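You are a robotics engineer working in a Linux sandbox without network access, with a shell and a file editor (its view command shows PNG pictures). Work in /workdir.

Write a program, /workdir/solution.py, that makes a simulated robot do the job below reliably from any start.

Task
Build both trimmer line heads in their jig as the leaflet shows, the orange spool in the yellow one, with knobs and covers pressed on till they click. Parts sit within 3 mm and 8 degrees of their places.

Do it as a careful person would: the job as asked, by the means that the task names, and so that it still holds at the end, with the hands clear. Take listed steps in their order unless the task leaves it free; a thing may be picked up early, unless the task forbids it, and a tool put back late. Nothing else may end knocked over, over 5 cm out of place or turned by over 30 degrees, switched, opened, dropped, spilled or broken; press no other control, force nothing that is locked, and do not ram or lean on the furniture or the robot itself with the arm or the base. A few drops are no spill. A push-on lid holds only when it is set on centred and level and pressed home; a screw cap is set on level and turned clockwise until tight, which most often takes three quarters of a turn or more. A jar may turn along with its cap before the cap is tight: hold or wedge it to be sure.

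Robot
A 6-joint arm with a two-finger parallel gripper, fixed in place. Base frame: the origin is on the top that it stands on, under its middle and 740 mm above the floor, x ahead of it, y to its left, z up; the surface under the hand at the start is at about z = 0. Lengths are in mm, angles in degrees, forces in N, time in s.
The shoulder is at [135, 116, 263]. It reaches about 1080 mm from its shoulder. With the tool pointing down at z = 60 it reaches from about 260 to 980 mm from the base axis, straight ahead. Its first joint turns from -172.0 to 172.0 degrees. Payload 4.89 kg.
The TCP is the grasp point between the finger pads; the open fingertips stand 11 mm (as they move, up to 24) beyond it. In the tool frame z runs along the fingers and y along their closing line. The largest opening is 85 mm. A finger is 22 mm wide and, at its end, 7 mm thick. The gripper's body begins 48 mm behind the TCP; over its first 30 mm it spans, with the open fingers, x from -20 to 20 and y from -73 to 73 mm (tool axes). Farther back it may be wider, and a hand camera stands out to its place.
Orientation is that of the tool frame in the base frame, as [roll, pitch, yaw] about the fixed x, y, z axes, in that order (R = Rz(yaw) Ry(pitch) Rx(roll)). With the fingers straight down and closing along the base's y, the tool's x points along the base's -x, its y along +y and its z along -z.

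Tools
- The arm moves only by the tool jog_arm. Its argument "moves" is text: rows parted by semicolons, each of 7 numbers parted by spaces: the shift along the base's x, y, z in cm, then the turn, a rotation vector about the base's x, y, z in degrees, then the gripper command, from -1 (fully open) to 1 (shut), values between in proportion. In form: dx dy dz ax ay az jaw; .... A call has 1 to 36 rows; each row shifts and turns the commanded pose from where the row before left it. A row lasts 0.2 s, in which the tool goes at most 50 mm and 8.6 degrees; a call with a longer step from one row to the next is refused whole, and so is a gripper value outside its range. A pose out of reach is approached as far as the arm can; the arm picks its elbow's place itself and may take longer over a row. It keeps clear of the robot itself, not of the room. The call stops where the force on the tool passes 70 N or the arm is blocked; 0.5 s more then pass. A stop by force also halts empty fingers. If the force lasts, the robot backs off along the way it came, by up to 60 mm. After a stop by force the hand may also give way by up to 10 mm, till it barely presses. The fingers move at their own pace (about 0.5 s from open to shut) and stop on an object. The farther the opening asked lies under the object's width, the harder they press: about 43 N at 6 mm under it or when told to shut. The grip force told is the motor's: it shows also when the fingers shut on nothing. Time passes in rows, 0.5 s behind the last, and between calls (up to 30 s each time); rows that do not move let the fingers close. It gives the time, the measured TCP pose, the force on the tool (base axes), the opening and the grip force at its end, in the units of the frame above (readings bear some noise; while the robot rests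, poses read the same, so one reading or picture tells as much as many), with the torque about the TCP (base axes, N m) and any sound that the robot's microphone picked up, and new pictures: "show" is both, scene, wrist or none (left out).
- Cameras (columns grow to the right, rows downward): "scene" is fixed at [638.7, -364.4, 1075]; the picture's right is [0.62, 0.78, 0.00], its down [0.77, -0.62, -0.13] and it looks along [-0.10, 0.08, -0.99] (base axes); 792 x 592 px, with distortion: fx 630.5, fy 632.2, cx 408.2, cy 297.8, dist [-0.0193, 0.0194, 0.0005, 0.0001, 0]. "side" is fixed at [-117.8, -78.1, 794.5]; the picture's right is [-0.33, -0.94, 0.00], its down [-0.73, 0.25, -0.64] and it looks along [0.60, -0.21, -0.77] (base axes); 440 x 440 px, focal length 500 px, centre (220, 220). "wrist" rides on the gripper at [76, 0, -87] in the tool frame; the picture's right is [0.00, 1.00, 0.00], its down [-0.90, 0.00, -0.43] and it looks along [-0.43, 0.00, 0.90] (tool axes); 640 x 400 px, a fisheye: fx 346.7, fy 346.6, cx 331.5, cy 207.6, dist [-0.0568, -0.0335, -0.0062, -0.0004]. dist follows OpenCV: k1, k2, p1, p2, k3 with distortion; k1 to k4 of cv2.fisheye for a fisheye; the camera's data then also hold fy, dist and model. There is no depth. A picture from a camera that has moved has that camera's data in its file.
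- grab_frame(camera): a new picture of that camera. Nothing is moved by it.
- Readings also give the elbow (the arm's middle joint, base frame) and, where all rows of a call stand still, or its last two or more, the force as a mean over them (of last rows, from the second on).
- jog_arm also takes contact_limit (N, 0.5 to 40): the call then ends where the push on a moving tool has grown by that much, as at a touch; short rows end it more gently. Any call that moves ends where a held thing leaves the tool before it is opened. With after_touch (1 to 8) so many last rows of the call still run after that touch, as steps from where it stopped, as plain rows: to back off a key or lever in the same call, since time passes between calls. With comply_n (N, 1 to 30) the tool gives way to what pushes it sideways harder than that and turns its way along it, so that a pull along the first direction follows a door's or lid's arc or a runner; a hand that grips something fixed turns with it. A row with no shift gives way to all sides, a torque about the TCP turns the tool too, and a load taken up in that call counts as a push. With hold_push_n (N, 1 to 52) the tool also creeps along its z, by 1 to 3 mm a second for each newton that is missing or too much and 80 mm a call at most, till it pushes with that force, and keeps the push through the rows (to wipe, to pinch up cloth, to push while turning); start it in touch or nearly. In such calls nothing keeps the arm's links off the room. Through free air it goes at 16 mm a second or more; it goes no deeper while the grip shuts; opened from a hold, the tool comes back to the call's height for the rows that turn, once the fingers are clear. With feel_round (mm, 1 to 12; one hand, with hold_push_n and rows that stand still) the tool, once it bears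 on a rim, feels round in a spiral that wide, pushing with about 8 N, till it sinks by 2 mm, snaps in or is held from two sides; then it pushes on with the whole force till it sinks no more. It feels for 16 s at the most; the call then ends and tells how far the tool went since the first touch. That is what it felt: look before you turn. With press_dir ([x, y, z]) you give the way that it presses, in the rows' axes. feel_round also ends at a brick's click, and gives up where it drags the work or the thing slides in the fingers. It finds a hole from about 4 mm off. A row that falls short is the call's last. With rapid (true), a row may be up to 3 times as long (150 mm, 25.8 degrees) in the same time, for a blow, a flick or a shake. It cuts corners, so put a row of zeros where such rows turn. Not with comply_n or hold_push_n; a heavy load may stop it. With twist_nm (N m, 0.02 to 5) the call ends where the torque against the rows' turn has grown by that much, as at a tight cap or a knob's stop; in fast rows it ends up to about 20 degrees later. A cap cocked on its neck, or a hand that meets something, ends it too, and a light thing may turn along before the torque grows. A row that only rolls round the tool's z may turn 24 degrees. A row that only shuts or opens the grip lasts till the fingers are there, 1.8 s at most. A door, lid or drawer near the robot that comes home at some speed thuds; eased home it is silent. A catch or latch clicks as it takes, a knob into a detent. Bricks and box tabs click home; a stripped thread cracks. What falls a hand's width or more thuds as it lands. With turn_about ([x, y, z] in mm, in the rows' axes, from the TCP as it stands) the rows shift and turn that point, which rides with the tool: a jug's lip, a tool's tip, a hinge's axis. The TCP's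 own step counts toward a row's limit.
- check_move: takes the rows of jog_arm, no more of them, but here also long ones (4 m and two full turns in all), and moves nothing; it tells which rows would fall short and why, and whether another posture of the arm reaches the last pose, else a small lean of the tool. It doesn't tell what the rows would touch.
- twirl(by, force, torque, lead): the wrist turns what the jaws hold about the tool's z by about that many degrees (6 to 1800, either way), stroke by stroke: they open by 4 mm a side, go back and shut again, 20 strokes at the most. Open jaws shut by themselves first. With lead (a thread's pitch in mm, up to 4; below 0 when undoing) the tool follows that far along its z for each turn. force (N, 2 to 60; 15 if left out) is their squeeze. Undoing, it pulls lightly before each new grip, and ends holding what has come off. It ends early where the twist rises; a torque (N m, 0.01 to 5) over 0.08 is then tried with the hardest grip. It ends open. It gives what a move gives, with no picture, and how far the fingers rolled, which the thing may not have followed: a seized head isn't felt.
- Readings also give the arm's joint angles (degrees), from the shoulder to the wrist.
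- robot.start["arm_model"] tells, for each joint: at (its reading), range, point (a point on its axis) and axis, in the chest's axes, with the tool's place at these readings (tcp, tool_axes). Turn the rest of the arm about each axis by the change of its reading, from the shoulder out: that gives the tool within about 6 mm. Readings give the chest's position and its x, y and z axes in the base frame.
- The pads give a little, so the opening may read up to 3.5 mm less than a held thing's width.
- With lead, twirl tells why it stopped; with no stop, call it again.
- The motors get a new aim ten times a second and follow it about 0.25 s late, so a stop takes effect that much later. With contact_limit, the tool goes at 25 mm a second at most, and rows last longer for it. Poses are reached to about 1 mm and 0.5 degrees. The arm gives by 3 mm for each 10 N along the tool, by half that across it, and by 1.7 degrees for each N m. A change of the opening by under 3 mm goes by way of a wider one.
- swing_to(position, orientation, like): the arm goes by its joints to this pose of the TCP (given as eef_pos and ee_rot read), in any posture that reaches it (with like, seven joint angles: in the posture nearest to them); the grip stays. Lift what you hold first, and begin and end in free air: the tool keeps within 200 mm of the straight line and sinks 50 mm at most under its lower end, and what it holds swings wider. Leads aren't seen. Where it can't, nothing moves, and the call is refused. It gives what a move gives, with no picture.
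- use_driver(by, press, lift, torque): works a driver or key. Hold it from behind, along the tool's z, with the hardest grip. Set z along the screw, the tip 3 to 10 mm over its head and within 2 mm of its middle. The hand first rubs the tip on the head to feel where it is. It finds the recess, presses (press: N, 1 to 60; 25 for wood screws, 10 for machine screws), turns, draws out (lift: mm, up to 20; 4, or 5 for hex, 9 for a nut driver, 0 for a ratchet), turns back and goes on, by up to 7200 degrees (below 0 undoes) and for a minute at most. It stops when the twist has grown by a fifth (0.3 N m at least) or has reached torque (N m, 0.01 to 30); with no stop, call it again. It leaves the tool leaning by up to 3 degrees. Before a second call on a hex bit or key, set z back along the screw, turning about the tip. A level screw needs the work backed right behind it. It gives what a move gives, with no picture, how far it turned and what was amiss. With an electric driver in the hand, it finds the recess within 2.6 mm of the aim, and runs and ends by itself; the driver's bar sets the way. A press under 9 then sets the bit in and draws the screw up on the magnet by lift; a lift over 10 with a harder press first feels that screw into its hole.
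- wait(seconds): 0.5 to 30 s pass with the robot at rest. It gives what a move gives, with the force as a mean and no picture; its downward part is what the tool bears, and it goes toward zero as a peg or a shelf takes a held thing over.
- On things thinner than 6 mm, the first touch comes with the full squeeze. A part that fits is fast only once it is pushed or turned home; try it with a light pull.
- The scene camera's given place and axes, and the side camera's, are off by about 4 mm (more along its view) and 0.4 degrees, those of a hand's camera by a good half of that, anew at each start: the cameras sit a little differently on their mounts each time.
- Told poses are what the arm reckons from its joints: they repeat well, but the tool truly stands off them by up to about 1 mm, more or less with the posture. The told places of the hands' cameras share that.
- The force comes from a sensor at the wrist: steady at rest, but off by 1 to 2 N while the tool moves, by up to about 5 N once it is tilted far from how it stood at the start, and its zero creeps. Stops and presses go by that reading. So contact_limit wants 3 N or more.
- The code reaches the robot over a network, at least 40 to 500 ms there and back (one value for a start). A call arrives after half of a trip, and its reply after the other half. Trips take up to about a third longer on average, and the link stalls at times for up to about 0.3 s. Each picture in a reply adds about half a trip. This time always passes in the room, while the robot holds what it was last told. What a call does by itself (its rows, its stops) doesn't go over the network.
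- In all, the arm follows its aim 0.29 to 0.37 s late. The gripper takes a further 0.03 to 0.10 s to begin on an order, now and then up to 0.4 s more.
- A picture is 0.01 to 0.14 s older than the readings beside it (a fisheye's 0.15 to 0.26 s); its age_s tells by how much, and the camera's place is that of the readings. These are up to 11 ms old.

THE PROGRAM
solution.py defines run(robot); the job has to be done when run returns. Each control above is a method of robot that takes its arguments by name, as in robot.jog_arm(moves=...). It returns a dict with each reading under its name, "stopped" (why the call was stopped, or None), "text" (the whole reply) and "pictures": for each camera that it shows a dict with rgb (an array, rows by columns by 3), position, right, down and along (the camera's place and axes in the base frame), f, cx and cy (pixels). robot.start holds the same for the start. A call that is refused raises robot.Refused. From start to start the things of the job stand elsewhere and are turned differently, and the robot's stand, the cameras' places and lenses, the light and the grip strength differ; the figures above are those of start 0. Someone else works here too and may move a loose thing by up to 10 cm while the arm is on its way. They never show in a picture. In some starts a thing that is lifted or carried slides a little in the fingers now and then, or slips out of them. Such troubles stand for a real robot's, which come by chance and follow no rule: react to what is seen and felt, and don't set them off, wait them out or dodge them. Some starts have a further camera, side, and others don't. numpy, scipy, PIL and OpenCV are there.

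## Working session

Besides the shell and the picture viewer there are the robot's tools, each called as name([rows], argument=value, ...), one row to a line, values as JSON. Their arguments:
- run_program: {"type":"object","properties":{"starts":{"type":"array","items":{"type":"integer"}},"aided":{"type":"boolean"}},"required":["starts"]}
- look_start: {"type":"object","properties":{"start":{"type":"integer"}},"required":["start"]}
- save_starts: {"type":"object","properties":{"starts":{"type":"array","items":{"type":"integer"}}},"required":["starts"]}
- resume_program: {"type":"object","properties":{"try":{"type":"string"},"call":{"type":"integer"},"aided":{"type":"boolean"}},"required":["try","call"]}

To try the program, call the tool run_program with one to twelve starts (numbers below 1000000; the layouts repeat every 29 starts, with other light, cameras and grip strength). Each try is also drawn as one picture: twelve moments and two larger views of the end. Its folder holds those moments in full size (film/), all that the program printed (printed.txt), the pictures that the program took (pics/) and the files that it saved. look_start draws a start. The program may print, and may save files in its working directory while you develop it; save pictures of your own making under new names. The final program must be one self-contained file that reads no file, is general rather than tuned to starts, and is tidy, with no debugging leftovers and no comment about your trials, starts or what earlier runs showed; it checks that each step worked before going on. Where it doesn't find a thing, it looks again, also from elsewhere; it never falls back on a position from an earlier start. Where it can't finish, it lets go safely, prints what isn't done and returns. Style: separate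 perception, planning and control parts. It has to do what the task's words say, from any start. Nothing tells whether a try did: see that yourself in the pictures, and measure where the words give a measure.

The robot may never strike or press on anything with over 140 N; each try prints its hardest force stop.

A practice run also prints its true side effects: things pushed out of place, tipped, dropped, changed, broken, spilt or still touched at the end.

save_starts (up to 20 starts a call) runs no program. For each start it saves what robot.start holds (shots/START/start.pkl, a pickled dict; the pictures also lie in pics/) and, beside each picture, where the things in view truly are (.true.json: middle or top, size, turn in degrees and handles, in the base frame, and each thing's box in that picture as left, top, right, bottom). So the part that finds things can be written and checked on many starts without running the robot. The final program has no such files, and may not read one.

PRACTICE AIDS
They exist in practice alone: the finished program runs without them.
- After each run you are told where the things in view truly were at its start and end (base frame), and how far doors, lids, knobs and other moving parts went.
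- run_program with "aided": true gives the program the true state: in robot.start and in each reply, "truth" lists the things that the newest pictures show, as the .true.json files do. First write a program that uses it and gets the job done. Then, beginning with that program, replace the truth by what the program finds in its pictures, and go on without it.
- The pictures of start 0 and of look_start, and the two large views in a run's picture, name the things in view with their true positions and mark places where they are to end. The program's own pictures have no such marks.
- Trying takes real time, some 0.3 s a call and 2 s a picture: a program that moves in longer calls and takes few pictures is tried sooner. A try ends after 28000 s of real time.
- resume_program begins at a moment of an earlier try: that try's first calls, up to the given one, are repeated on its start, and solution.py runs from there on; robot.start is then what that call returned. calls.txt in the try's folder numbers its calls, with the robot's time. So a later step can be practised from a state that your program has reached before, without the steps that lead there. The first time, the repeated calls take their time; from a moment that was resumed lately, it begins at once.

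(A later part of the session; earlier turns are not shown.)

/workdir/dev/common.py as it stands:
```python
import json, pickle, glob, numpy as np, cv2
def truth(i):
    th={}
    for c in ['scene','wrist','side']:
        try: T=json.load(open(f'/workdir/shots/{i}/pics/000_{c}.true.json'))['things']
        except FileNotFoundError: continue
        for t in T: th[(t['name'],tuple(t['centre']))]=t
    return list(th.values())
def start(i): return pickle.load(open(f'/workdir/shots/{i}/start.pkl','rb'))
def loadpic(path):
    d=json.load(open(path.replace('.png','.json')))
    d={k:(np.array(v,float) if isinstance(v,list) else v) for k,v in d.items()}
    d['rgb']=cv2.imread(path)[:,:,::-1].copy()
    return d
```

```bash
cd /workdir; ls runs/006_start29; cut -c1-700 runs/006_start29/log.txt | tail -n +20
```

```text
calls.txt
film
film.png
log.txt
pics
printed.txt
solution.py
63.5 [800.6, -149.5, 119.6] [-179.9, 0.1, -179.9] None 85.1
65.2 [799.8, -150.0, 59.8] [179.7, -0.5, -179.9] None 85.1
jaw -0.5 64.0 0.1 [799.8, -150.0, 59.8] 66.7
jaw 0 43.3 0.1 [799.8, -150.0, 59.8] 68.3
jaw 0.3 30.0 0.1 [799.8, -150.0, 59.8] 70.0
jaw 0.55 19.2 0.0 [799.8, -150.0, 59.7] 71.6
jaw 0.75 10.0 0.0 [799.8, -150.0, 59.7] 73.2
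jaw 1 0.0 26.9 [799.9, -150.0, 59.6] 74.7
jaw -1 85.1 0.1 [799.8, -150.0, 59.5] 76.7
0 0 0 0 0 0 [799.9, -150.0, 59.5] [179.7, -0.5, -179.9] 77.9 [1.0, 0.4, -0.2]
   wait [799.9, -150.0, 59.5] [179.7, -0.5, -179.9] 79.2 [1.0, 0.5, -0.1]
0 0 0 0 0 0 [799.9, -149.9, 59.5] [179.7, -0.5, -179.9] 80.3 [0.9, 0.5, -0.1]
   wait [799.9, -149.9, 59.5] [179.7, -0.5, -179.9] 81.5 [1.0, 0.6, -0.1]
0.02 0 0 0 0 0 [799.9, -149.9, 59.5] [179.7, -0.5, -179.9] 82.6 [0.6, 0.8, -0.5]
   wait [799.9, -149.9, 59.5] [179.7, -0.5, -179.9] 83.8 [0.6, 0.6, 0.0]
0.02 0 0 0 0 0 [799.9, -149.9, 59.5] [179.7, -0.5, -179.9] 84.9 [0.5, 0.8, 0.1]
   wait [799.9, -149.9, 59.5] [179.7, -0.5, -179.9] 86.2 [0.4, 1.0, 0.0]
0.02 0 0 0 0 0 [799.8, -150.0, 59.5] [179.7, -0.5, -179.9] 87.3 [0.7, 1.0, 0.1]
   wait [799.8, -150.0, 59.5] [179.7, -0.5, -179.9] 88.5 [0.7, 0.6, 0.1]
0.02 0 0 0 0 0 [799.8, -150.0, 59.5] [179.7, -0.5, -179.9] 89.6 [0.9, 0.1, 0.3]
   wait [799.9, -150.0, 59.5] [179.7, -0.5, -179.9] 90.8 [0.5, 0.0, 0.4]
0 0.05 0 0 0 0 [799.9, -149.9, 59.5] [179.7, -0.5, -179.9] 91.9 [0.4, 0.0, 0.2]
   wait [799.9, -149.9, 59.5] [179.7, -0.5, -179.9] 93.2 [0.3, 0.1, -0.2]
0 0.05 0 0 0 0 [801.0, -149.8, 59.4] [179.7, -0.5, -179.9] 94.3 [0.3, -0.2, 0.2]
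   wait [801.0, -149.9, 59.4] [179.7, -0.5, -179.9] 95.5 [0.7, 0.0, 0.3]
0 0.05 0 0 0 0 [800.8, -148.8, 59.4] [179.7, -0.5, -179.9] 96.6 [0.2, 0.0, 0.0]
   wait [800.8, -148.8, 59.4] [179.7, -0.5, -179.9] 97.8 [0.1, 0.0, 0.0]
0 0 -0.1 0 0 0 [800.8, -148.8, 59.4] [179.7, -0.5, -179.9] 98.9 [0.0, 0.2, 0.0]
   wait [800.8, -148.8, 59.4] [179.7, -0.5, -179.9] 100.2 [0.2, 0.1, 0.1]
0 0 -0.1 0 0 0 [800.7, -148.8, 57.9] [179.7, -0.5, -179.9] 101.3 [0.4, 1.1, -0.3]
   wait [800.7, -148.8, 57.9] [179.7, -0.5, -179.9] 102.5 [0.4, 0.6, -0.2]
0 0 -0.1 0 0 0 [800.7, -148.5, 56.8] [179.7, -0.5, -179.9] 103.6 [0.8, 0.5, 0.1]
   wait [800.7, -148.6, 56.8] [179.7, -0.5, -179.9] 104.8 [0.7, 0.2, -0.1]
0 0 0 0.3 0 0 [800.7, -148.6, 56.8] [179.7, -0.5, -179.9] 105.9 [0.2, 0.3, -0.2]
   wait [800.7, -148.5, 56.8] [179.7, -0.5, -179.9] 107.2 [0.5, 0.5, -0.3]
0 0 0 0.3 0 0 [800.6, -148.8, 56.7] [179.1, -0.1, -179.9] 108.3 [0.4, 0.0, 0.3]
   wait [800.6, -148.6, 56.7] [179.1, -0.1, -179.9] 109.5 [0.7, -0.1, 0.3]
0 0 0 0 0 0.3 [800.6, -148.6, 56.8] [179.1, -0.1, -179.9] 110.6 [0.3, 0.4, 0.1]
   wait [800.6, -148.6, 56.8] [179.1, -0.1, -179.9] 111.8 [0.4, 0.2, 0.4]
0 0 0 0 0 0.3 [800.6, -148.6, 56.7] [179.1, -0.1, -179.4] 113.0 [0.5, 0.2, 0.2]
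   wait [800.6, -148.6, 56.7] [179.1, -0.1, -179.4] 114.2 [0.8, -0.3, 0.6]
1 0 0 0 0 0 [810.3, -148.3, 56.6] [179.1, -0.2, -179.4] 115.3 [0.0, 0.4, 0.1]
   wait [810.4, -148.5, 56.8] [179.1, -0.1, -179.4] 116.5 [0.2, 0.3, 0.3]
-1 0 0 0 0 0 [800.6, -148.8, 56.6] [179.1, -0.1, -179.4] 117.6 [0.3, 0.2, 0.2]
   wait [800.5, -148.7, 56.6] [179.1, -0.1, -179.4] 118.8 [0.3, 0.4, -0.5]
0 0 -3 0 0 0 [800.3, -149.1, 27.0] [179.1, -0.1, -179.4] 120.0 [0.9, -0.2, 0.5]
   wait [800.3, -148.9, 26.7] [179.1, -0.1, -179.4] 121.2 [0.5, -0.4, -0.2]
0 0 3 0 0 0 [799.9, -149.0, 56.5] [179.1, -0.1, -179.4] 122.3 [-0.3, 0.0, 0.4]
   wait [800.1, -149.0, 56.8] [179.1, -0.1, -179.4] 123.5 [0.2, 0.1, 0.1]
0 0 -3 0 0 0 [800.7, -149.2, 26.6] [179.1, -0.1, -179.4] 124.6 [0.6, 0.0, 0.0]
   wait [800.6, -149.1, 26.4] [179.1, -0.1, -179.4] 125.8 [0.6, 0.3, -0.3]
0 0 3 0 0 0 [800.0, -148.9, 56.4] [179.1, -0.1, -179.4] 127.0 [0.3, -0.4, -0.6]
   wait [800.1, -149.0, 56.7] [179.1, -0.1, -179.4] 128.2 [0.7, -0.3, -0.7]
clock: 128.2
eef_pos: [800.1, -149.0, 56.7]
ee_rot: [179.1, -0.1, -179.4]
force: [0.7, -0.3, -0.7]
mean force: [0.52, -0.17, -0.53]
ft_torque: [0.05, 0.1, 0.0]
opening: 85.1
grasp_force: 0.0
joint angles: [-21.8, 50.7, 0.0, 75.7, 126.0, 89.2, -22.5]
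elbow: [368.0, -115.9, 531.9]
chest position: [0.2, -0.1, 263.2]
chest axes: [[1.0, 0.0, 0.0], [0.0, 1.0, 0.0], [0.0, 0.0, 1.0]]
dict_keys(['stopped', 'text', 'clock', 'eef_pos', 'ee_rot', 'force', 'mean force', 'ft_torque', 'opening', 'grasp_force', 'joint angles', 'elbow', 'chest position', 'chest axes', 'pictures'])
[202, -74, 20] [180.   0. 180.] {'stopped': None, 'text': "would fall short: row 2, 3 (row 2: the arm would meet the robot's body; short by 93.0 mm and 0.0 degrees; no clear posture reaches the last pose from here; it does with the tool turned by [0.0, 15.0, 0.0] degrees about the base axes)", 'would fall short': "row 2, 3 (row 2: the arm would meet the robot's body; short by 93.0 mm and 0.0 degrees; no clear posture reaches the last pose from here; it does with the tool turned by [0.0, 15.0, 0.0] degrees about the base axes)", 'pictures': {}}
[202, -74, 20] [180.   0.  90.] {'stopped': None, 'text': "would fall short: row 2, 3 (row 2: the arm would meet the robot's body; short by 93.0 mm and 14.0 degrees; no clear posture reaches the last pose from here)", 'would fall short': "row 2, 3 (row 2: the arm would meet the robot's body; short by 93.0 mm and 14.0 degrees; no clear posture reaches the last pose from here)", 'pictures': {}}
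[202, -74, 20] [180.   0.  20.] {'stopped': None, 'text': "would fall short: row 2, 3 (row 2: the arm would meet the robot's body; short by 94.0 mm and 25.0 degrees; no clear posture reaches the last pose from here; it does with the tool turned by [14.0, 5.0, 0.0] degrees about the base axes)", 'would fall short': "row 2, 3 (row 2: the arm would meet the robot's body; short by 94.0 mm and 25.0 degrees; no clear posture reaches the last pose from here; it does with the tool turned by [14.0, 5.0, 0.0] degrees about the base axes)", 'pictures': {}}
[238, -90, 25] [180.   0.  90.] {'stopped': None, 'text': "would fall short: row 2, 3 (row 2: the arm would meet the robot's body; short by 52.0 mm and 9.0 degrees; another posture of the arm reaches the last pose)", 'would fall short': "row 2, 3 (row 2: the arm would meet the robot's body; short by 52.0 mm and 9.0 degrees; another posture of the arm reaches the last pose)", 'pictures': {}}
[225, -47, 35] [180.   0. 180.] {'stopped': None, 'text': "would fall short: row 2, 3 (row 2: the arm would meet the robot's body; short by 69.0 mm and 0.0 degrees; no clear posture reaches the last pose from here; it does with the tool turned by [0.0, 15.0, 0.0] degrees about the base axes)", 'would fall short': "row 2, 3 (row 2: the arm would meet the robot's body; short by 69.0 mm and 0.0 degrees; no clear posture reaches the last pose from here; it does with the tool turned by [0.0, 15.0, 0.0] degrees about the base axes)", 'pictures': {}}
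[225, -47, 35] [180.   0.  45.] {'stopped': None, 'text': "would fall short: row 2, 3 (row 2: the arm would meet the robot's body; short by 69.0 mm and 15.0 degrees; no clear posture reaches the last pose from here; it does with the tool turned by [-11.0, 11.0, 0.0] degrees about the base axes)", 'would fall short': "row 2, 3 (row 2: the arm would meet the robot's body; short by 69.0 mm and 15.0 degrees; no clear posture reaches the last pose from here; it does with the tool turned by [-11.0, 11.0, 0.0] degrees about the base axes)", 'pictures': {}}
[1030, 0, 20] [180.   0. 180.] {'stopped': None, 'text': 'would fall short: row 2, 3 (row 2: joint 3 at its end (1 is at the shoulder); short by 60.0 mm and 0.0 degrees; no clear posture reaches the last pose from here; it does with the tool turned by [0.0, -30.0, 0.0] degrees about the base axes)', 'would fall short': 'row 2, 3 (row 2: joint 3 at its end (1 is at the shoulder); short by 60.0 mm and 0.0 degrees; no clear posture reaches the last pose from here; it does with the tool turned by [0.0, -30.0, 0.0] degrees about the base axes)', 'pictures': {}}
[985, 0, 20] [180.   0. 180.] {'stopped': None, 'text': 'would fall short: row 2 (row 2: joint 3 at its end (1 is at the shoulder); short by 5.0 mm and 0.0 degrees; another posture of the arm reaches the last pose)', 'would fall short': 'row 2 (row 2: joint 3 at its end (1 is at the shoulder); short by 5.0 mm and 0.0 degrees; another posture of the arm reaches the last pose)', 'pictures': {}}
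[1046, 0, 20] [180.  20. 180.] {'stopped': None, 'text': 'every row is in reach', 'every row is in reach': '', 'pictures': {}}
dict_keys(['stopped', 'text', 'taken', 'pictures']) taken
```

```bash
cd /workdir/dev; cat > cam.py <<'EOF'
import numpy as np, cv2
from scipy.spatial.transform import Rotation as Rot
class Cam:
    def __init__(s,p):
        s.rgb=p['rgb']; s.pos=np.array(p['position'],float)
        R=np.stack([p['right'],p['down'],p['along']],1).astype(float)
        s.R=Rot.from_matrix(R).as_matrix()
        s.f=np.array([p['f'],p.get('fy',p['f'])]); s.c=np.array([p['cx'],p['cy']]); s.model=p.get('model'); s.k=np.array(p.get('dist',[0]*5),float)
    def project(s,P):
        q=(np.asarray(P,float)-s.pos)@s.R
        if s.model=='fisheye':
            r=np.hypot(q[...,0],q[...,1])+1e-9; t=np.arctan2(r,q[...,2]); t2=t*t; k=s.k
            xy=q[...,:2]*(t*(1+t2*(k[0]+t2*(k[1]+t2*(k[2]+t2*k[3]))))/r)[...,None]
        else:
            x,y=q[...,0]/q[...,2],q[...,1]/q[...,2]; r2=x*x+y*y; k=s.k
            g=1+r2*(k[0]+r2*(k[1]+r2*k[4]))
            xy=np.stack([x*g+2*k[2]*x*y+k[3]*(r2+2*x*x),y*g+k[2]*(r2+2*y*y)+2*k[3]*x*y],-1)
        return xy*s.f+s.c
    def ray(s,uv):
        xy=(np.asarray(uv,float)-s.c)/s.f
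        if s.model=='fisheye':
            d=np.linalg.norm(xy,axis=-1)+1e-9; t=d.copy(); k=s.k
            for _ in range(20):
                t2=t*t; t=d/(1+t2*(k[0]+t2*(k[1]+t2*(k[2]+t2*k[3]))))
            q=np.concatenate([xy*(np.sin(t)/d)[...,None],np.cos(t)[...,None]],-1)
        else:
            u=xy.copy(); k=s.k
            for _ in range(8):
                r2=(u*u).sum(-1,keepdims=True); u=xy/(1+r2*(k[0]+r2*(k[1]+r2*k[4])))
            q=np.concatenate([u,np.ones_like(u[...,:1])],-1); q/=np.linalg.norm(q,axis=-1,keepdims=True)
        return q@s.R.T
    def onplane(s,uv,z):
        d=s.ray(uv); return s.pos+d*((z-s.pos[2])/d[...,2])[...,None]
    def rect(s,c,half,res,z,yaw=0):
        g=np.arange(-half,half,res); a=np.radians(yaw)
        X,Y=np.meshgrid(g,-g)
        P=np.stack([c[0]+X*np.cos(a)-Y*np.sin(a),c[1]+X*np.sin(a)+Y*np.cos(a),np.full_like(X,z,dtype=float)],-1)
        uv=s.project(P).astype(np.float32)
        return cv2.remap(s.rgb,uv[...,0],uv[...,1],cv2.INTER_CUBIC)
def grid(im,half,res,step):
    im=im.copy()
    for v in np.arange(-(half//step)*step,half,step):
        k=int(round((v+half)/res)); ov=im.copy()
        cv2.line(ov,(k,0),(k,im.shape[0]),(0,255,255) if v else (255,0,255),1); cv2.line(ov,(0,k),(im.shape[1],k),(0,255,255) if v else (255,0,255),1)
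        im=cv2.addWeighted(im,.65,ov,.35,0)
    return im
def save(name,im): cv2.imwrite('/workdir/v/'+name,im[:,:,::-1])
EOF
python3 -c "
from common import *; from cam import *
ims=[]
for i,z in ((3,100),(4,100),(5,100),(12,100),(14,100),(11,100)):
    c=Cam(start(i)['pictures']['scene'])
    im=grid(c.rect((0,0),300,1,z),300,1,50)
    for t in truth(i): cv2.circle(im,(int(t['centre'][0]+300),int(300-t['centre'][1])),int(t['size'][0]/2),(255,255,0),1)
    ims.append(im)
save('a.png',np.vstack([np.hstack(ims[:3]),np.hstack(ims[3:])]))
"
```

```text
(no output)
```

View /workdir/v/a.png

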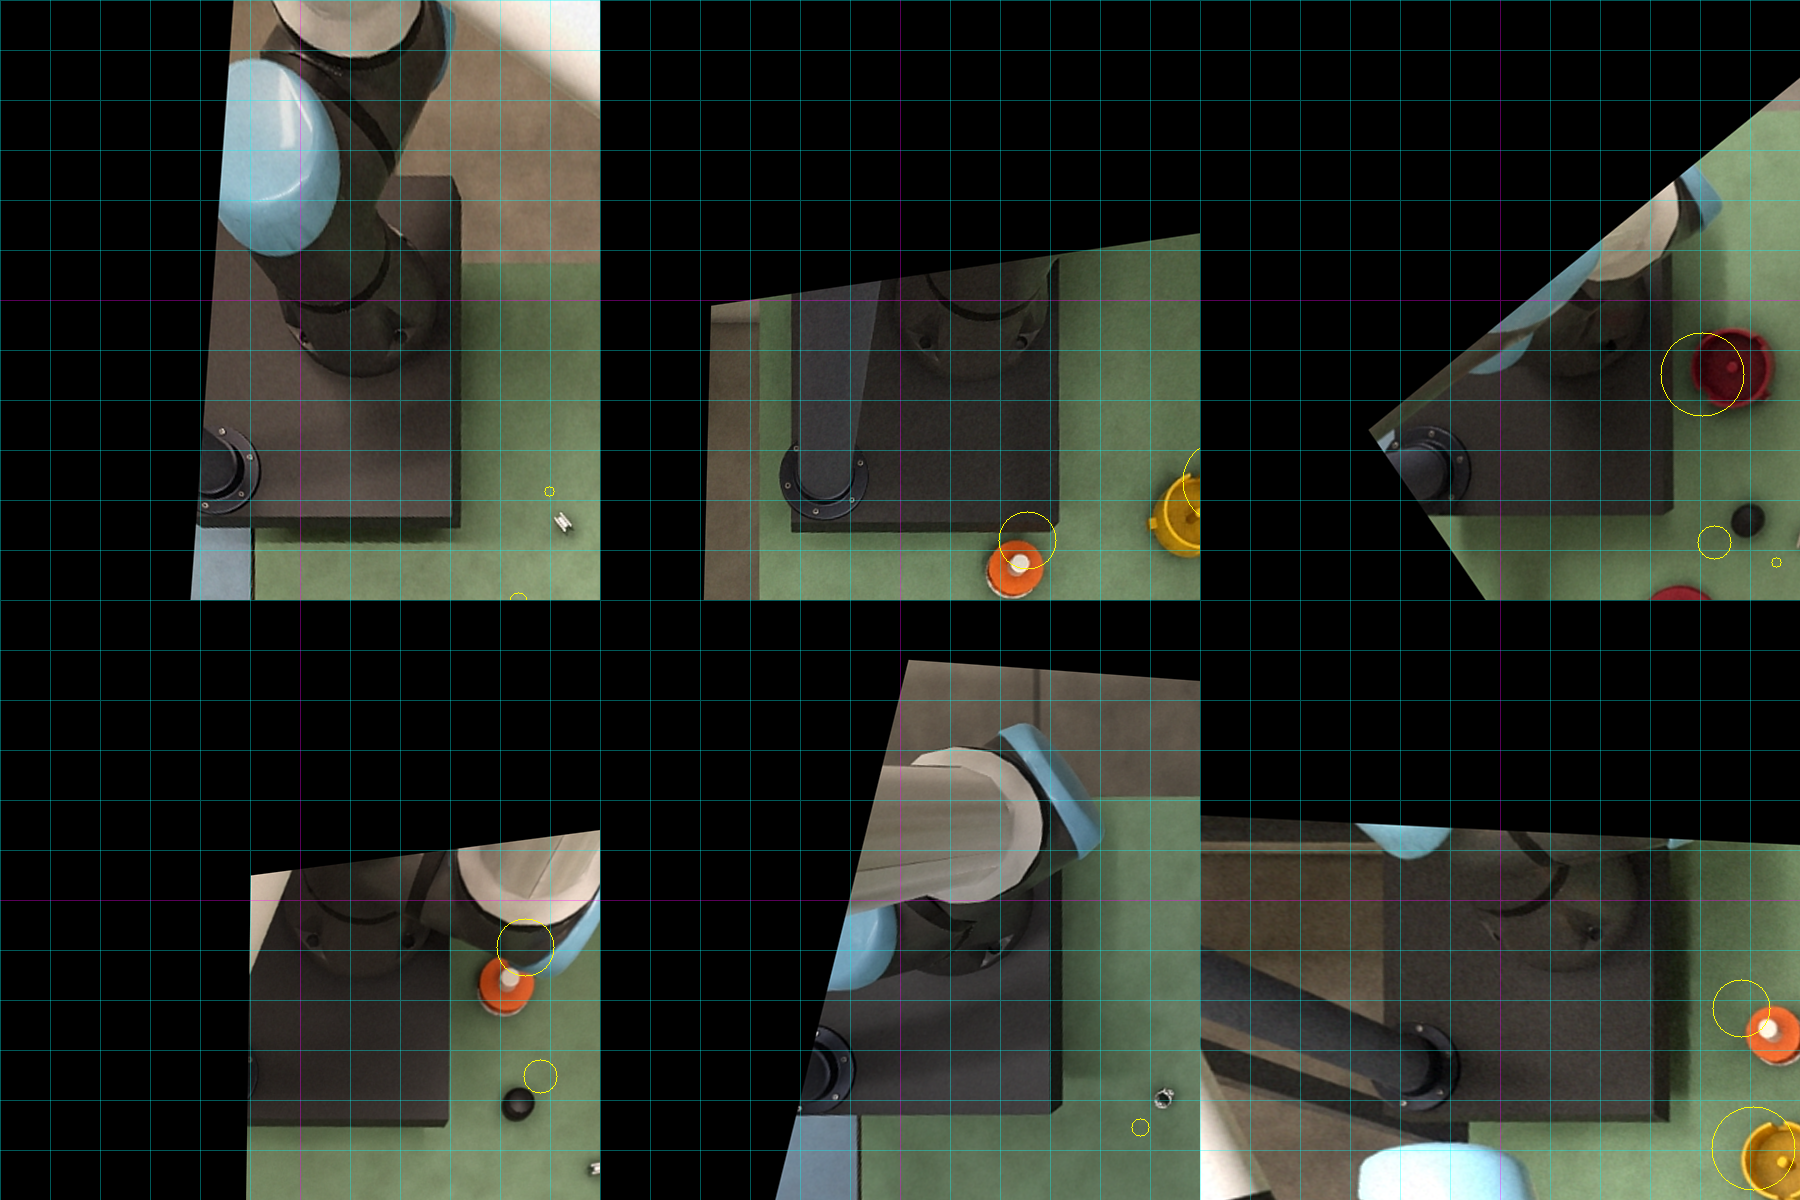

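```bash
cd /workdir/dev; python3 -c "
from common import *; from cam import *
f6=sorted(glob.glob('../runs/006_start29/pics/*wrist.png')); f5=sorted(glob.glob('../runs/005_start29/pics/*wrist.png'))
print(len(f6))
C=lambda f: Cam(loadpic(f))
a=grid(C(f6[1]).rect((510,-240),135,0.25,8),135,.25,20)
b=np.hstack([grid(C(f6[k]).rect((575,-240),60,0.2222,14),60,.2222,10)[:540,:540] for k in (10,)])
c=np.hstack([grid(C(f5[k]).rect((875,-312),60,0.2222,34,12),60,.2222,10)[:540,:540] for k in (18,)])
save('a.png',np.hstack([a,np.vstack([b,c])]))
"
```

```text
25
```

View /workdir/v/a.png

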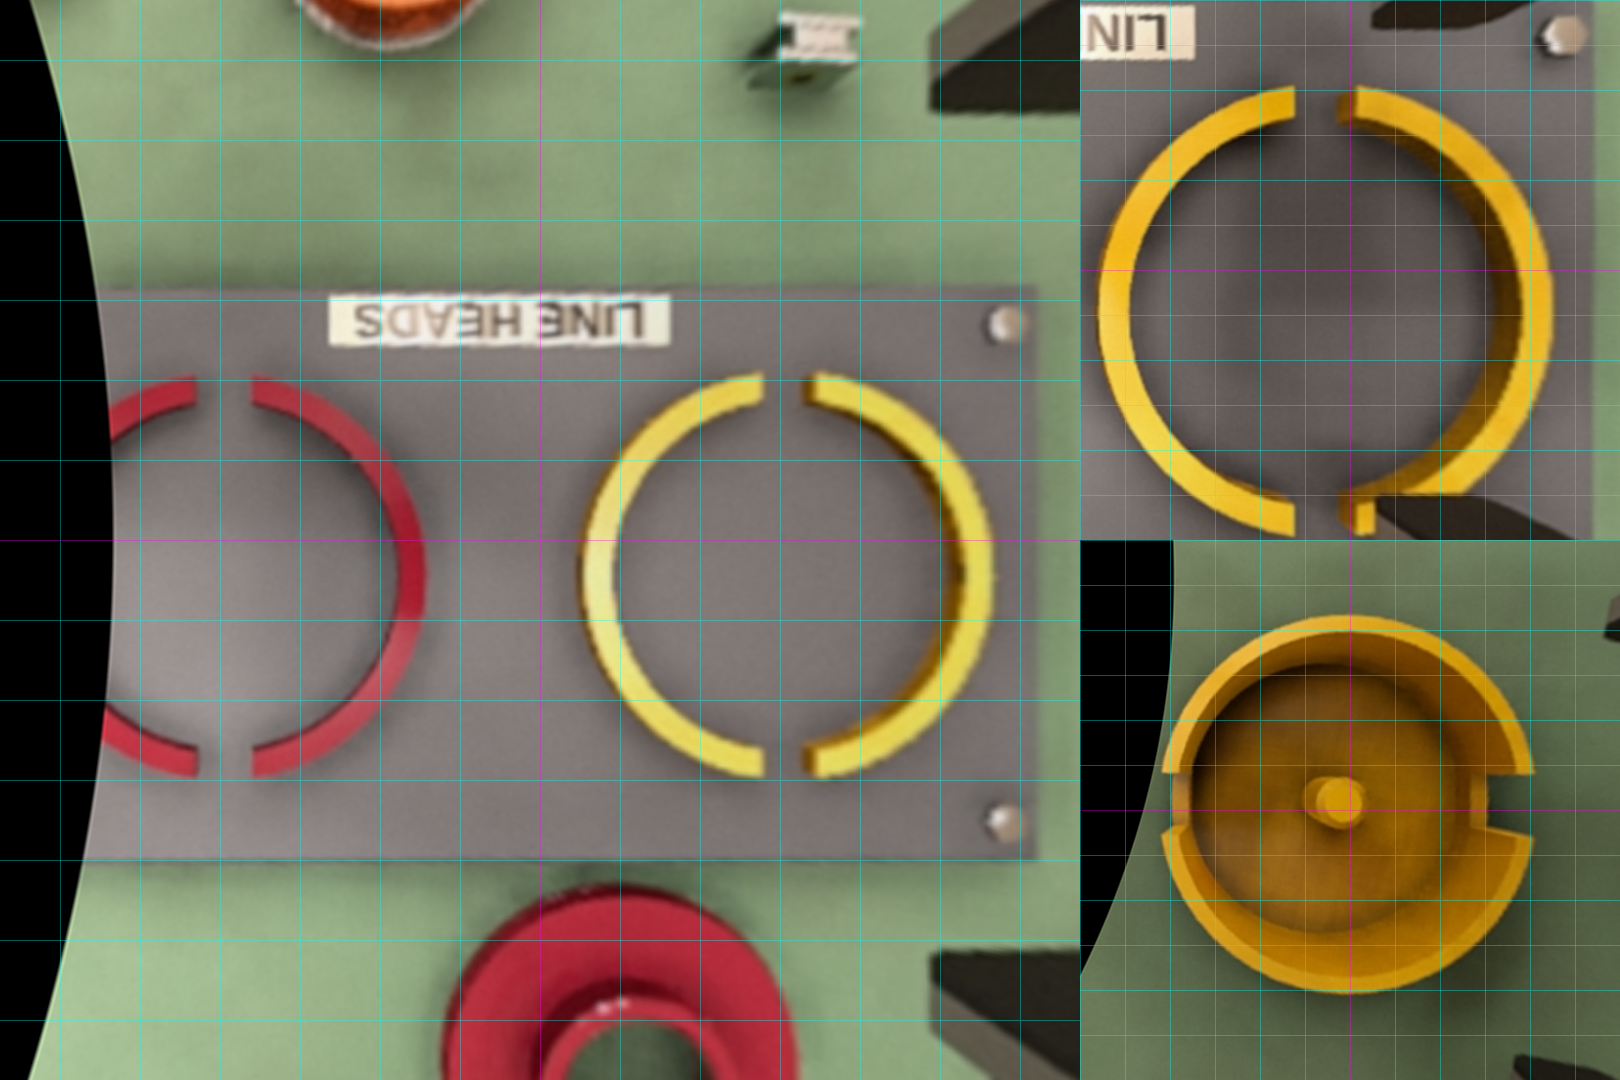

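```bash
cd /workdir/dev; cat > measure.py <<'EOF'
from common import *; from cam import *
import copy
from scipy.optimize import least_squares
from scipy.ndimage import map_coordinates
def arc(r,z,a0=0,a1=2*np.pi,n=60,c=(0,0)):
    a=a0+(np.arange(n)+.5)/n*(a1-a0)
    return np.stack([c[0]+r*np.cos(a),c[1]+r*np.sin(a),np.full(n,z,float),-np.sin(a),np.cos(a),0*a],1)
def seg(p,q,n=6,m=.15):
    p,q=np.array(p,float),np.array(q,float); t=np.linspace(m,1-m,n)[:,None]
    return np.hstack([p+t*(q-p),np.tile((q-p)/np.linalg.norm(q-p),(n,1))])
def barrel(r,z0,z1,eye,n=6):
    d=max(np.hypot(*eye[:2]),r+1e-3); a=np.arctan2(eye[1],eye[0]); b=np.arccos(r/d)
    return np.vstack([seg([r*np.cos(a+s*b),r*np.sin(a+s*b),z0],[r*np.cos(a+s*b),r*np.sin(a+s*b),z1],n) for s in(1,-1)])
def tube(Q,r0,r1,z0,z1,c=(0,0),e=.25):
    r=np.hypot(Q[...,0]-c[0],Q[...,1]-c[1]); return (r>r0+e if r0 else True)&(r<r1-e)&(Q[...,2]>z0)&(Q[...,2]<z1-e)
def jig(d,eye):
    E=[]
    for s in(1,-1):
        c=(s*d['half'],0)
        for a in(0,np.pi):
            for r in(d['ri'],d['ro']): E.append(arc(r,d['top'],a-1.36,a+1.36,30,c))
            E.append(arc(d['ri'],d['plate'],a-1.36,a+1.36,15,c));E.append(arc(d['ro'],d['plate'],a-1.36,a+1.36,15,c))
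        for u in(1,-1):
            for w in(1,-1): E.append(seg([c[0]+u*d['gap'],w*43,d['top']],[c[0]+u*d['gap'],w*49.5,d['top']],4,.2))
    def solid(Q): return (tube(Q,d['ri'],d['ro'],0,d['top'],(d['half'],0))|tube(Q,d['ri'],d['ro'],0,d['top'],(-d['half'],0)))&(abs(abs(Q[...,0])-d['half'])>d['gap']+.2)
    return np.vstack(E),solid
def housing(d,eye):
    E=[]
    for a in(np.pi/2,-np.pi/2):
        for r in(d['ri'],d['ro']): E.append(arc(r,d['top'],a-1.33,a+1.33,40))
        E.append(arc(d['ro'],0,a+np.pi/2-1.3,a+np.pi/2+1.3,20))
    E.append(arc(d['rp'],d['post'],n=20)); E.append(barrel(d['rp'],d['floor'],d['post'],eye)); E.append(arc(d['ri'],d['floor'],n=40))
    for u in(1,-1):
        for r in(d['ri'],d['ro']): E.append(arc(r,d['sill'],np.pi*(u<0)-.13,np.pi*(u<0)+.13,6))
        for w in(1,-1):
            E.append(seg([u*37.8,w*d['slot'],d['top']],[u*41.4,w*d['slot'],d['top']],3,.25))
            for r in(d['ri'],d['ro']):
                x=u*np.sqrt(r*r-d['slot']**2); E.append(seg([x,w*d['slot'],d['sill']],[x,w*d['slot'],d['top']],5))
            E.append(seg([w*d['lw'],u*42.5,d['lh']],[w*d['lw'],u*d['ll'],d['lh']],4))
        E.append(seg([-d['lw'],u*d['ll'],d['lh']],[d['lw'],u*d['ll'],d['lh']],5))
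    def solid(Q): return (tube(Q,d['ri'],d['ro'],0,d['top'])&((abs(Q[...,1])>d['slot']+.2)|(Q[...,2]<d['sill']-.2)))|tube(Q,0,d['rp'],0,d['post'])|tube(Q,0,d['ro'],-1,d['floor'])|((abs(Q[...,0])<d['lw']-.2)&(abs(Q[...,1])<d['ll']-.2)&(abs(Q[...,1])>40)&(Q[...,2]<d['lh']-.2))
    return np.vstack(E),solid
def spool(d,eye):
    E=[arc(d['r'],d['top']),arc(d['r'],d['top2']),arc(d['rb'],0),arc(d['rs'],d['stem'],n=30),arc(d['rs'],d['top'],n=30),barrel(d['rs'],d['top'],d['stem'],eye)]
    return np.vstack(E),lambda Q: tube(Q,0,d['r'],d['top2'],d['top'])|tube(Q,0,d['rs'],0,d['stem'])|tube(Q,0,d['r']-3,0,d['top'])|tube(Q,0,d['rb'],0,2)
def knob(d,eye):
    E=[arc(d['r'],d['sh']),arc(d['r'],0),arc(d['rt'],d['top'],n=30),barrel(d['r'],0,d['sh'],eye)]
    return np.vstack(E),lambda Q: tube(Q,0,d['r'],-1,d['sh'])|tube(Q,0,d['rt'],0,d['top'])
def cover(d,eye):
    E=[arc(d['r'],d['top']),arc(d['r'],0),arc(d['ro'],d['neck']),arc(d['ri'],d['neck']),arc(d['ro'],d['top']),arc(d['ri'],d['low']),barrel(d['ro'],d['top'],d['neck'],eye,3)]
    return np.vstack(E),lambda Q: tube(Q,d['ri'],d['r'],d['low'],d['top'])|tube(Q,d['ri'],d['ro'],d['low'],d['neck'])|tube(Q,d['r']-3,d['r'],-1,d['top'])
def eyelet(d,eye):
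    E=[];z=d['top']
    for u in(1,-1):
        E.append(seg([u*d['t'],-d['w'],z],[u*d['t'],d['w'],z],14,.08))
        for w in(1,-1):
            E.append(seg([u*d['g'],w*d['c'],z],[u*d['g'],w*d['w'],z],3,.25)); E.append(seg([u*d['g'],w*d['w'],z],[u*d['t'],w*d['w'],z],2,.35))
        E.append(seg([-d['g'],u*d['c'],z],[d['g'],u*d['c'],z],4,.25))
    return np.vstack(E),lambda Q: Q[...,2]<-5
def spring(d,eye):
    return np.vstack([arc(d['ro'],d['top'],n=40),arc(d['ri'],d['top'],n=40)]),lambda Q: Q[...,2]<-5
def Rz(a): return Rot.from_euler('z',a,degrees=True).as_matrix()
def corrected(c,x):
    c=copy.copy(c); c.pos=c.pos+c.R@x[:3]; c.R=c.R@Rot.from_rotvec(x[3:6],degrees=True).as_matrix(); return c
def world(m,d,c):
    R=Rz(d['yaw']); t=np.array([d['x'],d['y'],d.get('z',0)]); eye=(c.pos-t)@R
    E,solid=m(d,eye); return E[:,:3]@R.T+t,E[:,3:]@R.T,E,solid,eye
def match(m,d,c,L):
    P,T,E,solid,eye=world(m,d,c)
    v=eye-E[:,:3]; v/=np.linalg.norm(v,axis=1,keepdims=True)
    vis=~solid(E[:,None,:3]+v[:,None]*np.arange(.6,70,.7)[None,:,None]).any(1)
    uv=c.project(P); t=c.project(P+T*.1)-uv; t/=np.linalg.norm(t,axis=1,keepdims=True)+1e-9; n=t[:,::-1]*[1,-1]
    vis&=(uv>6).all(1)&(uv[:,0]<634)&(uv[:,1]<394)&(np.hypot(*(uv-c.c).T)<315)&~((uv[:,1]>250)&(abs(uv[:,0]-332)>105))
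    s=np.arange(-L-1,L+1.01,.25); Q=uv[:,None]+n[:,None]*s[None,:,None]
    im=cv2.GaussianBlur(c.rgb.astype(np.float32),(0,0),.6); Q=Q.astype(np.float32)
    pr=cv2.remap(im,Q[...,0],Q[...,1],cv2.INTER_CUBIC)
    g=np.linalg.norm(pr[:,4:]-pr[:,:-4],axis=2); s=s[2:-2]
    pk=np.zeros_like(g); pk[:,1:-1]=np.where((g[:,1:-1]>=g[:,2:])&(g[:,1:-1]>=g[:,:-2]),g[:,1:-1],0)
    k=(np.sqrt(pk)*np.exp(-.5*(s/L*1.5)**2)).argmax(1).clip(1,len(s)-2); i=np.arange(len(k))
    a,b,e=g[i,k-1],g[i,k],g[i,k+1]; off=s[k]+.25*np.clip(.5*(a-e)/(a-2*b+e-1e-9),-1,1)
    ok=vis&(pk[i,k]>4)
    return ok,uv+n*off[:,None],n,np.minimum(pk[i,k]/20,1),vis
def bundle(objs,cal,freecal=True,Ls=(8,6,4,3,2,2)):
    keys=[(i,k) for i,o in enumerate(objs) for k in o['free']]
    for L in Ls:
        M=[[match(o['m'],o['d'],corrected(c,cal),L) for c in o['views']] for o in objs]
        x0=np.r_[cal,[objs[i]['d'][k] for i,k in keys]]
        def res(x):
            for (i,k),v in zip(keys,x[6:]): objs[i]['d'][k]=v
            r=[(x-x0)*.5,(x[:6]-x0[:6])*(0 if freecal else 1e3)]
            for o,Mo in zip(objs,M):
                for c,(ok,q,n,w,_) in zip(o['views'],Mo):
                    cc=corrected(c,x[:6]); r.append((((cc.project(world(o['m'],o['d'],cc)[0])-q)*n).sum(1)*w)[ok])
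            return np.concatenate(r)
        s=least_squares(res,x0,loss='cauchy',f_scale=L/5,max_nfev=8); r=res(s.x); cal=s.x[:6]
    print('med',np.median(abs(r)).round(3),'cal',cal.round(2))
    for o in objs: print(o['m'].__name__,{k:round(float(v),2) for k,v in o['d'].items()})
    return cal
def draw(o,c,cal,size=500):
    c=corrected(c,cal); vis=match(o['m'],o['d'],c,2)[4]; uv=c.project(world(o['m'],o['d'],c)[0])
    m=(uv.max(0)+uv.min(0))/2; k=size/((uv.max(0)-uv.min(0)).max()+24)
    im=cv2.warpAffine(c.rgb,np.array([[k,0,size/2-k*m[0]],[0,k,size/2-k*m[1]]]),(size,size),flags=cv2.INTER_CUBIC)
    for p in (uv[vis]-m)*k+size/2: cv2.circle(im,tuple(np.round(p).astype(int)),1,(0,255,255),-1)
    return im
if __name__=='__main__':
    f6=[Cam(loadpic(f)) for f in sorted(glob.glob('../runs/006_start29/pics/*wrist.png'))]; f5=[Cam(loadpic(f)) for f in sorted(glob.glob('../runs/005_start29/pics/*wrist.png'))]
    J=dict(m=jig,d=dict(x=501,y=-248,yaw=0,half=69,ri=43,ro=50,top=14,plate=8,gap=6.7),views=f6[1:13]+f5[-2:],free='x y yaw'.split())
    cal=bundle([J],np.zeros(6),Ls=(12,10,8,6))
    J['free']='x y yaw half ri ro top plate gap'.split()
    cal=bundle([J],cal,Ls=(4,3,2,2))
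    H=dict(m=housing,d=dict(x=875,y=-312,yaw=12,z=0,ri=38.5,ro=42,top=34,rp=5,post=24,floor=4,sill=18,slot=7,lw=5.5,ll=49,lh=8),views=f6[13:17]+f5[17:20],free='x y yaw z ri ro rp post floor sill slot lw ll lh'.split())
    S=dict(m=spool,d=dict(x=474,y=-87,yaw=0,r=29.5,top=22,top2=20,rb=29.5,rs=10,stem=40),views=f5[11:14]+[f5[7],f5[4]],free='x y r top top2 rb rs stem'.split())
    K=dict(m=knob,d=dict(x=650,y=-62,yaw=0,r=17.5,sh=19,rt=12,top=24),views=f5[8:11]+[f5[7]],free='x y r sh rt'.split())
    C=dict(m=cover,d=dict(x=675,y=-398,yaw=0,r=45.5,top=8,ro=25,ri=20,neck=19,low=5),views=f5[20:23]+[f5[14]],free='x y r top ro ri neck low'.split())
    E=dict(m=eyelet,d=dict(x=576,y=-121,yaw=86,t=5.5,w=10,g=2.8,c=6.4,top=16.4),views=f5[5:9],free='x y yaw t w g c top'.split())
    P=dict(m=spring,d=dict(x=699,y=-269,yaw=0,ro=9.2,ri=7,top=15),views=f5[14:17],free='x y ro ri top'.split())
    bundle([H,S,K,C,E,P],cal,False,Ls=(5,4,3,3,2,2))
    pickle.dump(cal,open('cal29.pkl','wb'))
    save('a.png',np.vstack([np.hstack([draw(o,o['views'][k],cal) for o,k in r]) for r in [[(J,9),(H,1),(H,2),(H,6)],[(S,0),(K,0),(C,0),(E,2)]]]))
EOF
time python3 measure.py
```

```text
med 0.553 cal [ 1.19 -1.83  0.7  -0.43 -0.51  0.08]
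jig {'x': 499.97, 'y': -249.19, 'yaw': -0.11, 'half': 69.0, 'ri': 43.0, 'ro': 50.0, 'top': 14.0, 'plate': 8.0, 'gap': 6.7}
med 0.239 cal [ 0.43  2.69 -4.52 -0.23 -0.32  0.01]
jig {'x': 500.42, 'y': -249.09, 'yaw': 0.01, 'half': 67.87, 'ri': 42.39, 'ro': 48.99, 'top': 22.84, 'plate': 16.35, 'gap': 6.64}
med 0.288 cal [ 0.43  2.69 -4.53 -0.23 -0.32  0.01]
housing {'x': 874.88, 'y': -311.44, 'yaw': 11.63, 'z': 6.03, 'ri': 38.24, 'ro': 41.98, 'top': 34.0, 'rp': 6.29, 'post': 19.09, 'floor': 4.26, 'sill': 12.71, 'slot': 6.91, 'lw': 5.92, 'll': 48.85, 'lh': 0.89}
spool {'x': 474.54, 'y': -85.69, 'yaw': 0.0, 'r': 29.52, 'top': 26.95, 'top2': 16.2, 'rb': 27.61, 'rs': 10.05, 'stem': 43.86}
knob {'x': 650.58, 'y': -60.92, 'yaw': 0.0, 'r': 17.53, 'sh': 19.98, 'rt': 11.69, 'top': 24.0}
cover {'x': 675.32, 'y': -397.06, 'yaw': 0.0, 'r': 45.82, 'top': 9.21, 'ro': 24.49, 'ri': 19.75, 'neck': 18.82, 'low': 5.6}
eyelet {'x': 573.14, 'y': -121.7, 'yaw': 85.47, 't': 5.34, 'w': 8.43, 'g': -1.04, 'c': 5.72, 'top': 25.03}
spring {'x': 698.53, 'y': -268.18, 'yaw': 0.0, 'ro': 8.88, 'ri': 7.05, 'top': 16.52}
real	0m24.150s
user	0m30.994s
sys	0m0.315s
```

View /workdir/v/a.png

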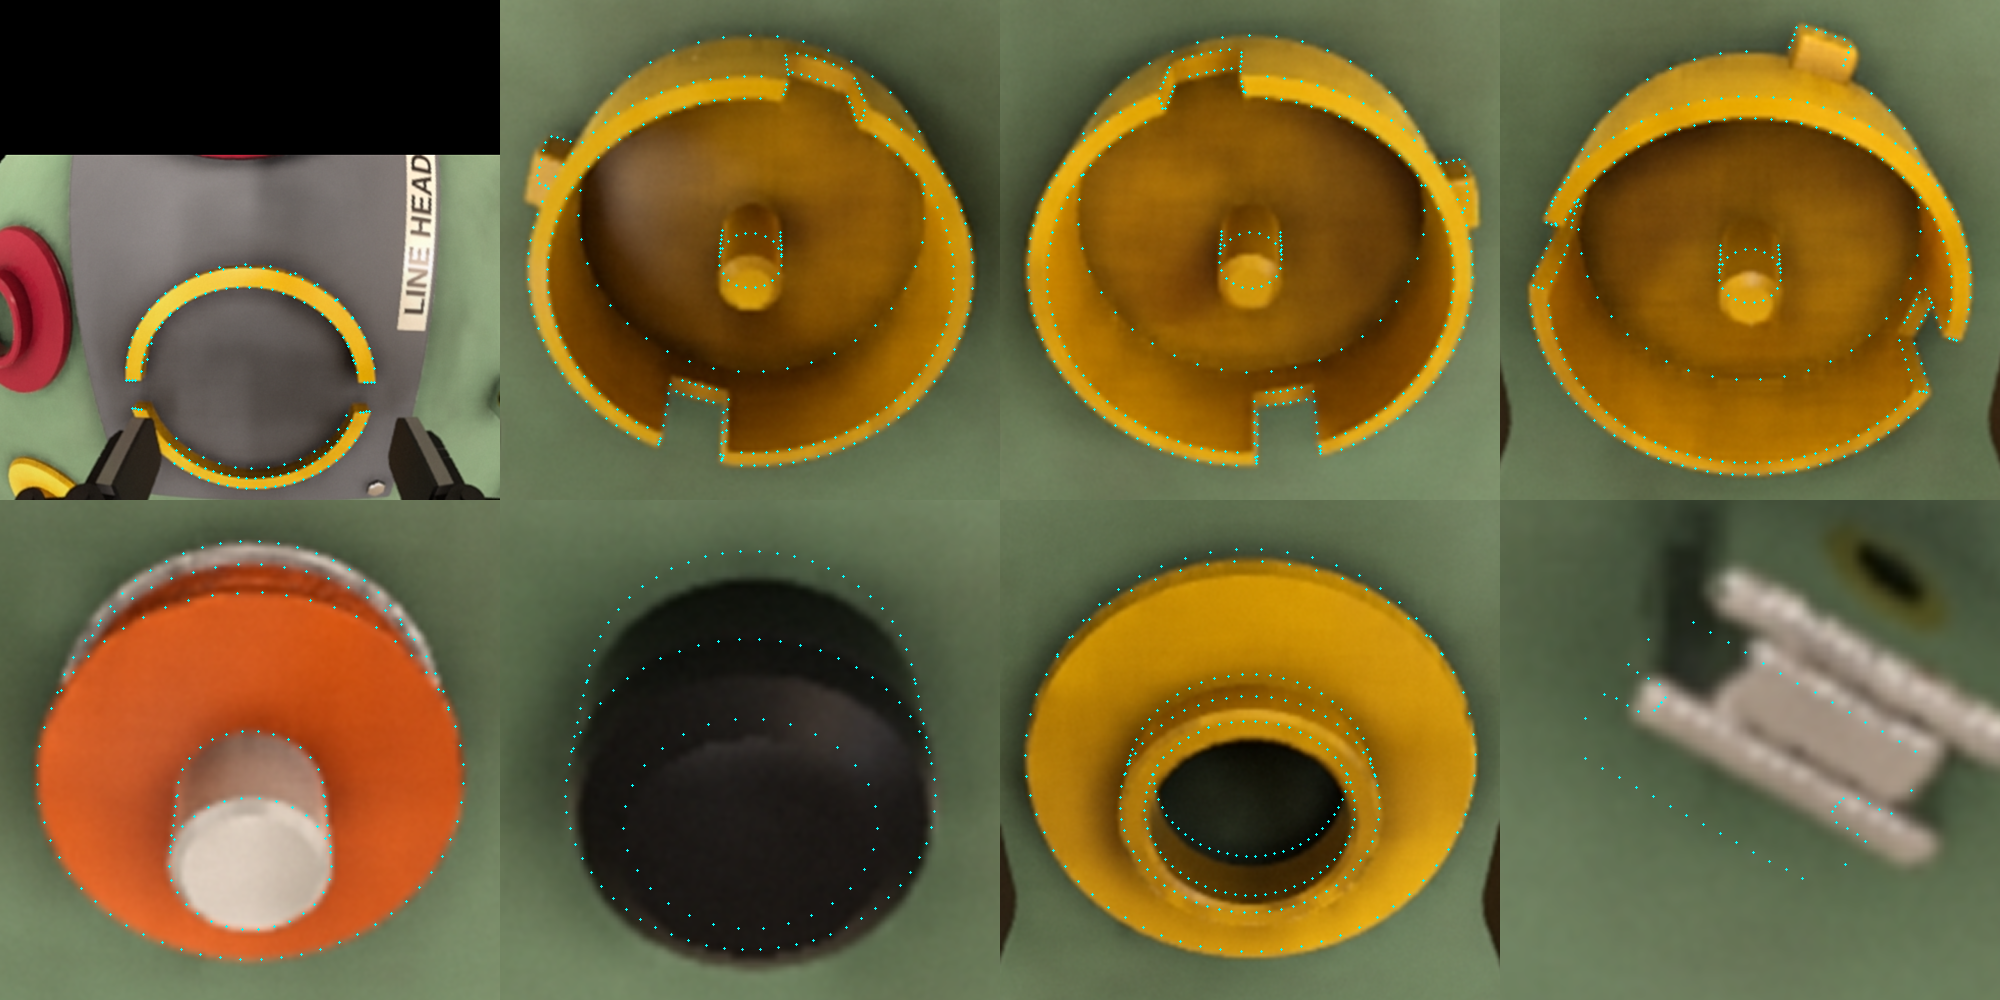

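```bash
cd /workdir/dev; cat > m2.py <<'EOF'
from measure import *
f6=[Cam(loadpic(f)) for f in sorted(glob.glob('../runs/006_start29/pics/*wrist.png'))]; f5=[Cam(loadpic(f)) for f in sorted(glob.glob('../runs/005_start29/pics/*wrist.png'))]
cal=np.array([.43,2.69,-4.52,-.23,-.32,0])+6*np.array([0,-.43,.9,0,0,0])
J=dict(m=jig,d=dict(x=500.4,y=-249.1,yaw=0,half=68,ri=42.5,ro=49,top=16.8,plate=10.4,gap=6.7),views=f6[1:13]+f5[-2:],free='x y yaw half ri ro top plate gap'.split())
H=dict(m=housing,d=dict(x=875,y=-311.5,yaw=11.6,z=0,ri=38.3,ro=42,top=34,rp=5.7,post=25,floor=4,sill=13,slot=7,lw=5.9,ll=49,lh=8),views=f6[13:17]+f5[17:20],free='x y yaw ri ro rp post floor sill slot lw ll lh'.split())
S=dict(m=spool,d=dict(x=474.5,y=-85.7,yaw=0,r=29.5,top=21,top2=19,rb=29.5,rs=10,stem=38.5),views=f5[11:14]+[f5[7],f5[4]],free='x y r top top2 rb rs stem'.split())
K=dict(m=knob,d=dict(x=650.6,y=-61,yaw=0,r=17.5,sh=18,rt=12,top=24),views=f5[8:11]+[f5[7]],free='x y r sh rt top'.split())
C=dict(m=cover,d=dict(x=675.3,y=-397,yaw=0,r=45.5,top=7,ro=25,ri=20,neck=19,low=4),views=f5[20:23]+[f5[14]],free='x y r top ro ri neck low'.split())
E=dict(m=eyelet,d=dict(x=576.5,y=-120,yaw=86,t=5.5,w=10,g=2.8,c=6.4,top=16.4),views=f5[5:9],free='x y yaw t w g c top'.split())
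P=dict(m=spring,d=dict(x=699,y=-268.3,yaw=0,ro=9.2,ri=7,top=15),views=f5[14:17],free='x y ro ri top'.split())
cal=bundle([J,H],cal,True,Ls=(3,2,2))
bundle([H,S,K,C,E,P],cal,False,Ls=(5,4,3,3,2,2))
pickle.dump(cal,open('cal29.pkl','wb'))
save('a.png',np.vstack([np.hstack([draw(o,o['views'][k],cal) for o,k in r]) for r in [[(P,0),(H,1),(H,2),(H,6)],[(S,0),(K,0),(C,0),(E,2)]]]))
EOF
python3 m2.py
```

```text
med 0.242 cal [ 0.08  0.11  0.93 -0.22 -0.21 -0.13]
jig {'x': 500.47, 'y': -249.17, 'yaw': 0.15, 'half': 67.86, 'ri': 42.39, 'ro': 48.99, 'top': 16.8, 'plate': 10.34, 'gap': 6.65}
housing {'x': 874.88, 'y': -311.46, 'yaw': 11.81, 'z': 0.0, 'ri': 38.22, 'ro': 41.96, 'top': 34.0, 'rp': 6.05, 'post': 27.8, 'floor': 4.23, 'sill': 12.72, 'slot': 6.92, 'lw': 5.74, 'll': 48.88, 'lh': 11.41}
med 0.281 cal [ 0.08  0.11  0.93 -0.22 -0.21 -0.13]
housing {'x': 874.88, 'y': -311.46, 'yaw': 11.81, 'z': 0.0, 'ri': 38.22, 'ro': 41.97, 'top': 34.0, 'rp': 6.05, 'post': 27.8, 'floor': 4.23, 'sill': 12.73, 'slot': 6.91, 'lw': 5.73, 'll': 48.87, 'lh': 11.43}
spool {'x': 474.46, 'y': -85.79, 'yaw': 0.0, 'r': 29.51, 'top': 21.02, 'top2': 20.95, 'rb': 29.4, 'rs': 10.04, 'stem': 37.95}
knob {'x': 649.84, 'y': -60.52, 'yaw': 0.0, 'r': 16.39, 'sh': 19.26, 'rt': 12.63, 'top': 24.38}
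cover {'x': 674.93, 'y': -397.18, 'yaw': 0.0, 'r': 44.81, 'top': 6.3, 'ro': 23.96, 'ri': 18.33, 'neck': 17.67, 'low': 5.38}
eyelet {'x': 576.88, 'y': -119.74, 'yaw': 86.6, 't': 5.48, 'w': 9.67, 'g': 3.01, 'c': 6.28, 'top': 15.7}
spring {'x': 698.71, 'y': -267.76, 'yaw': 0.0, 'ro': 8.96, 'ri': 7.53, 'top': 15.63}
```

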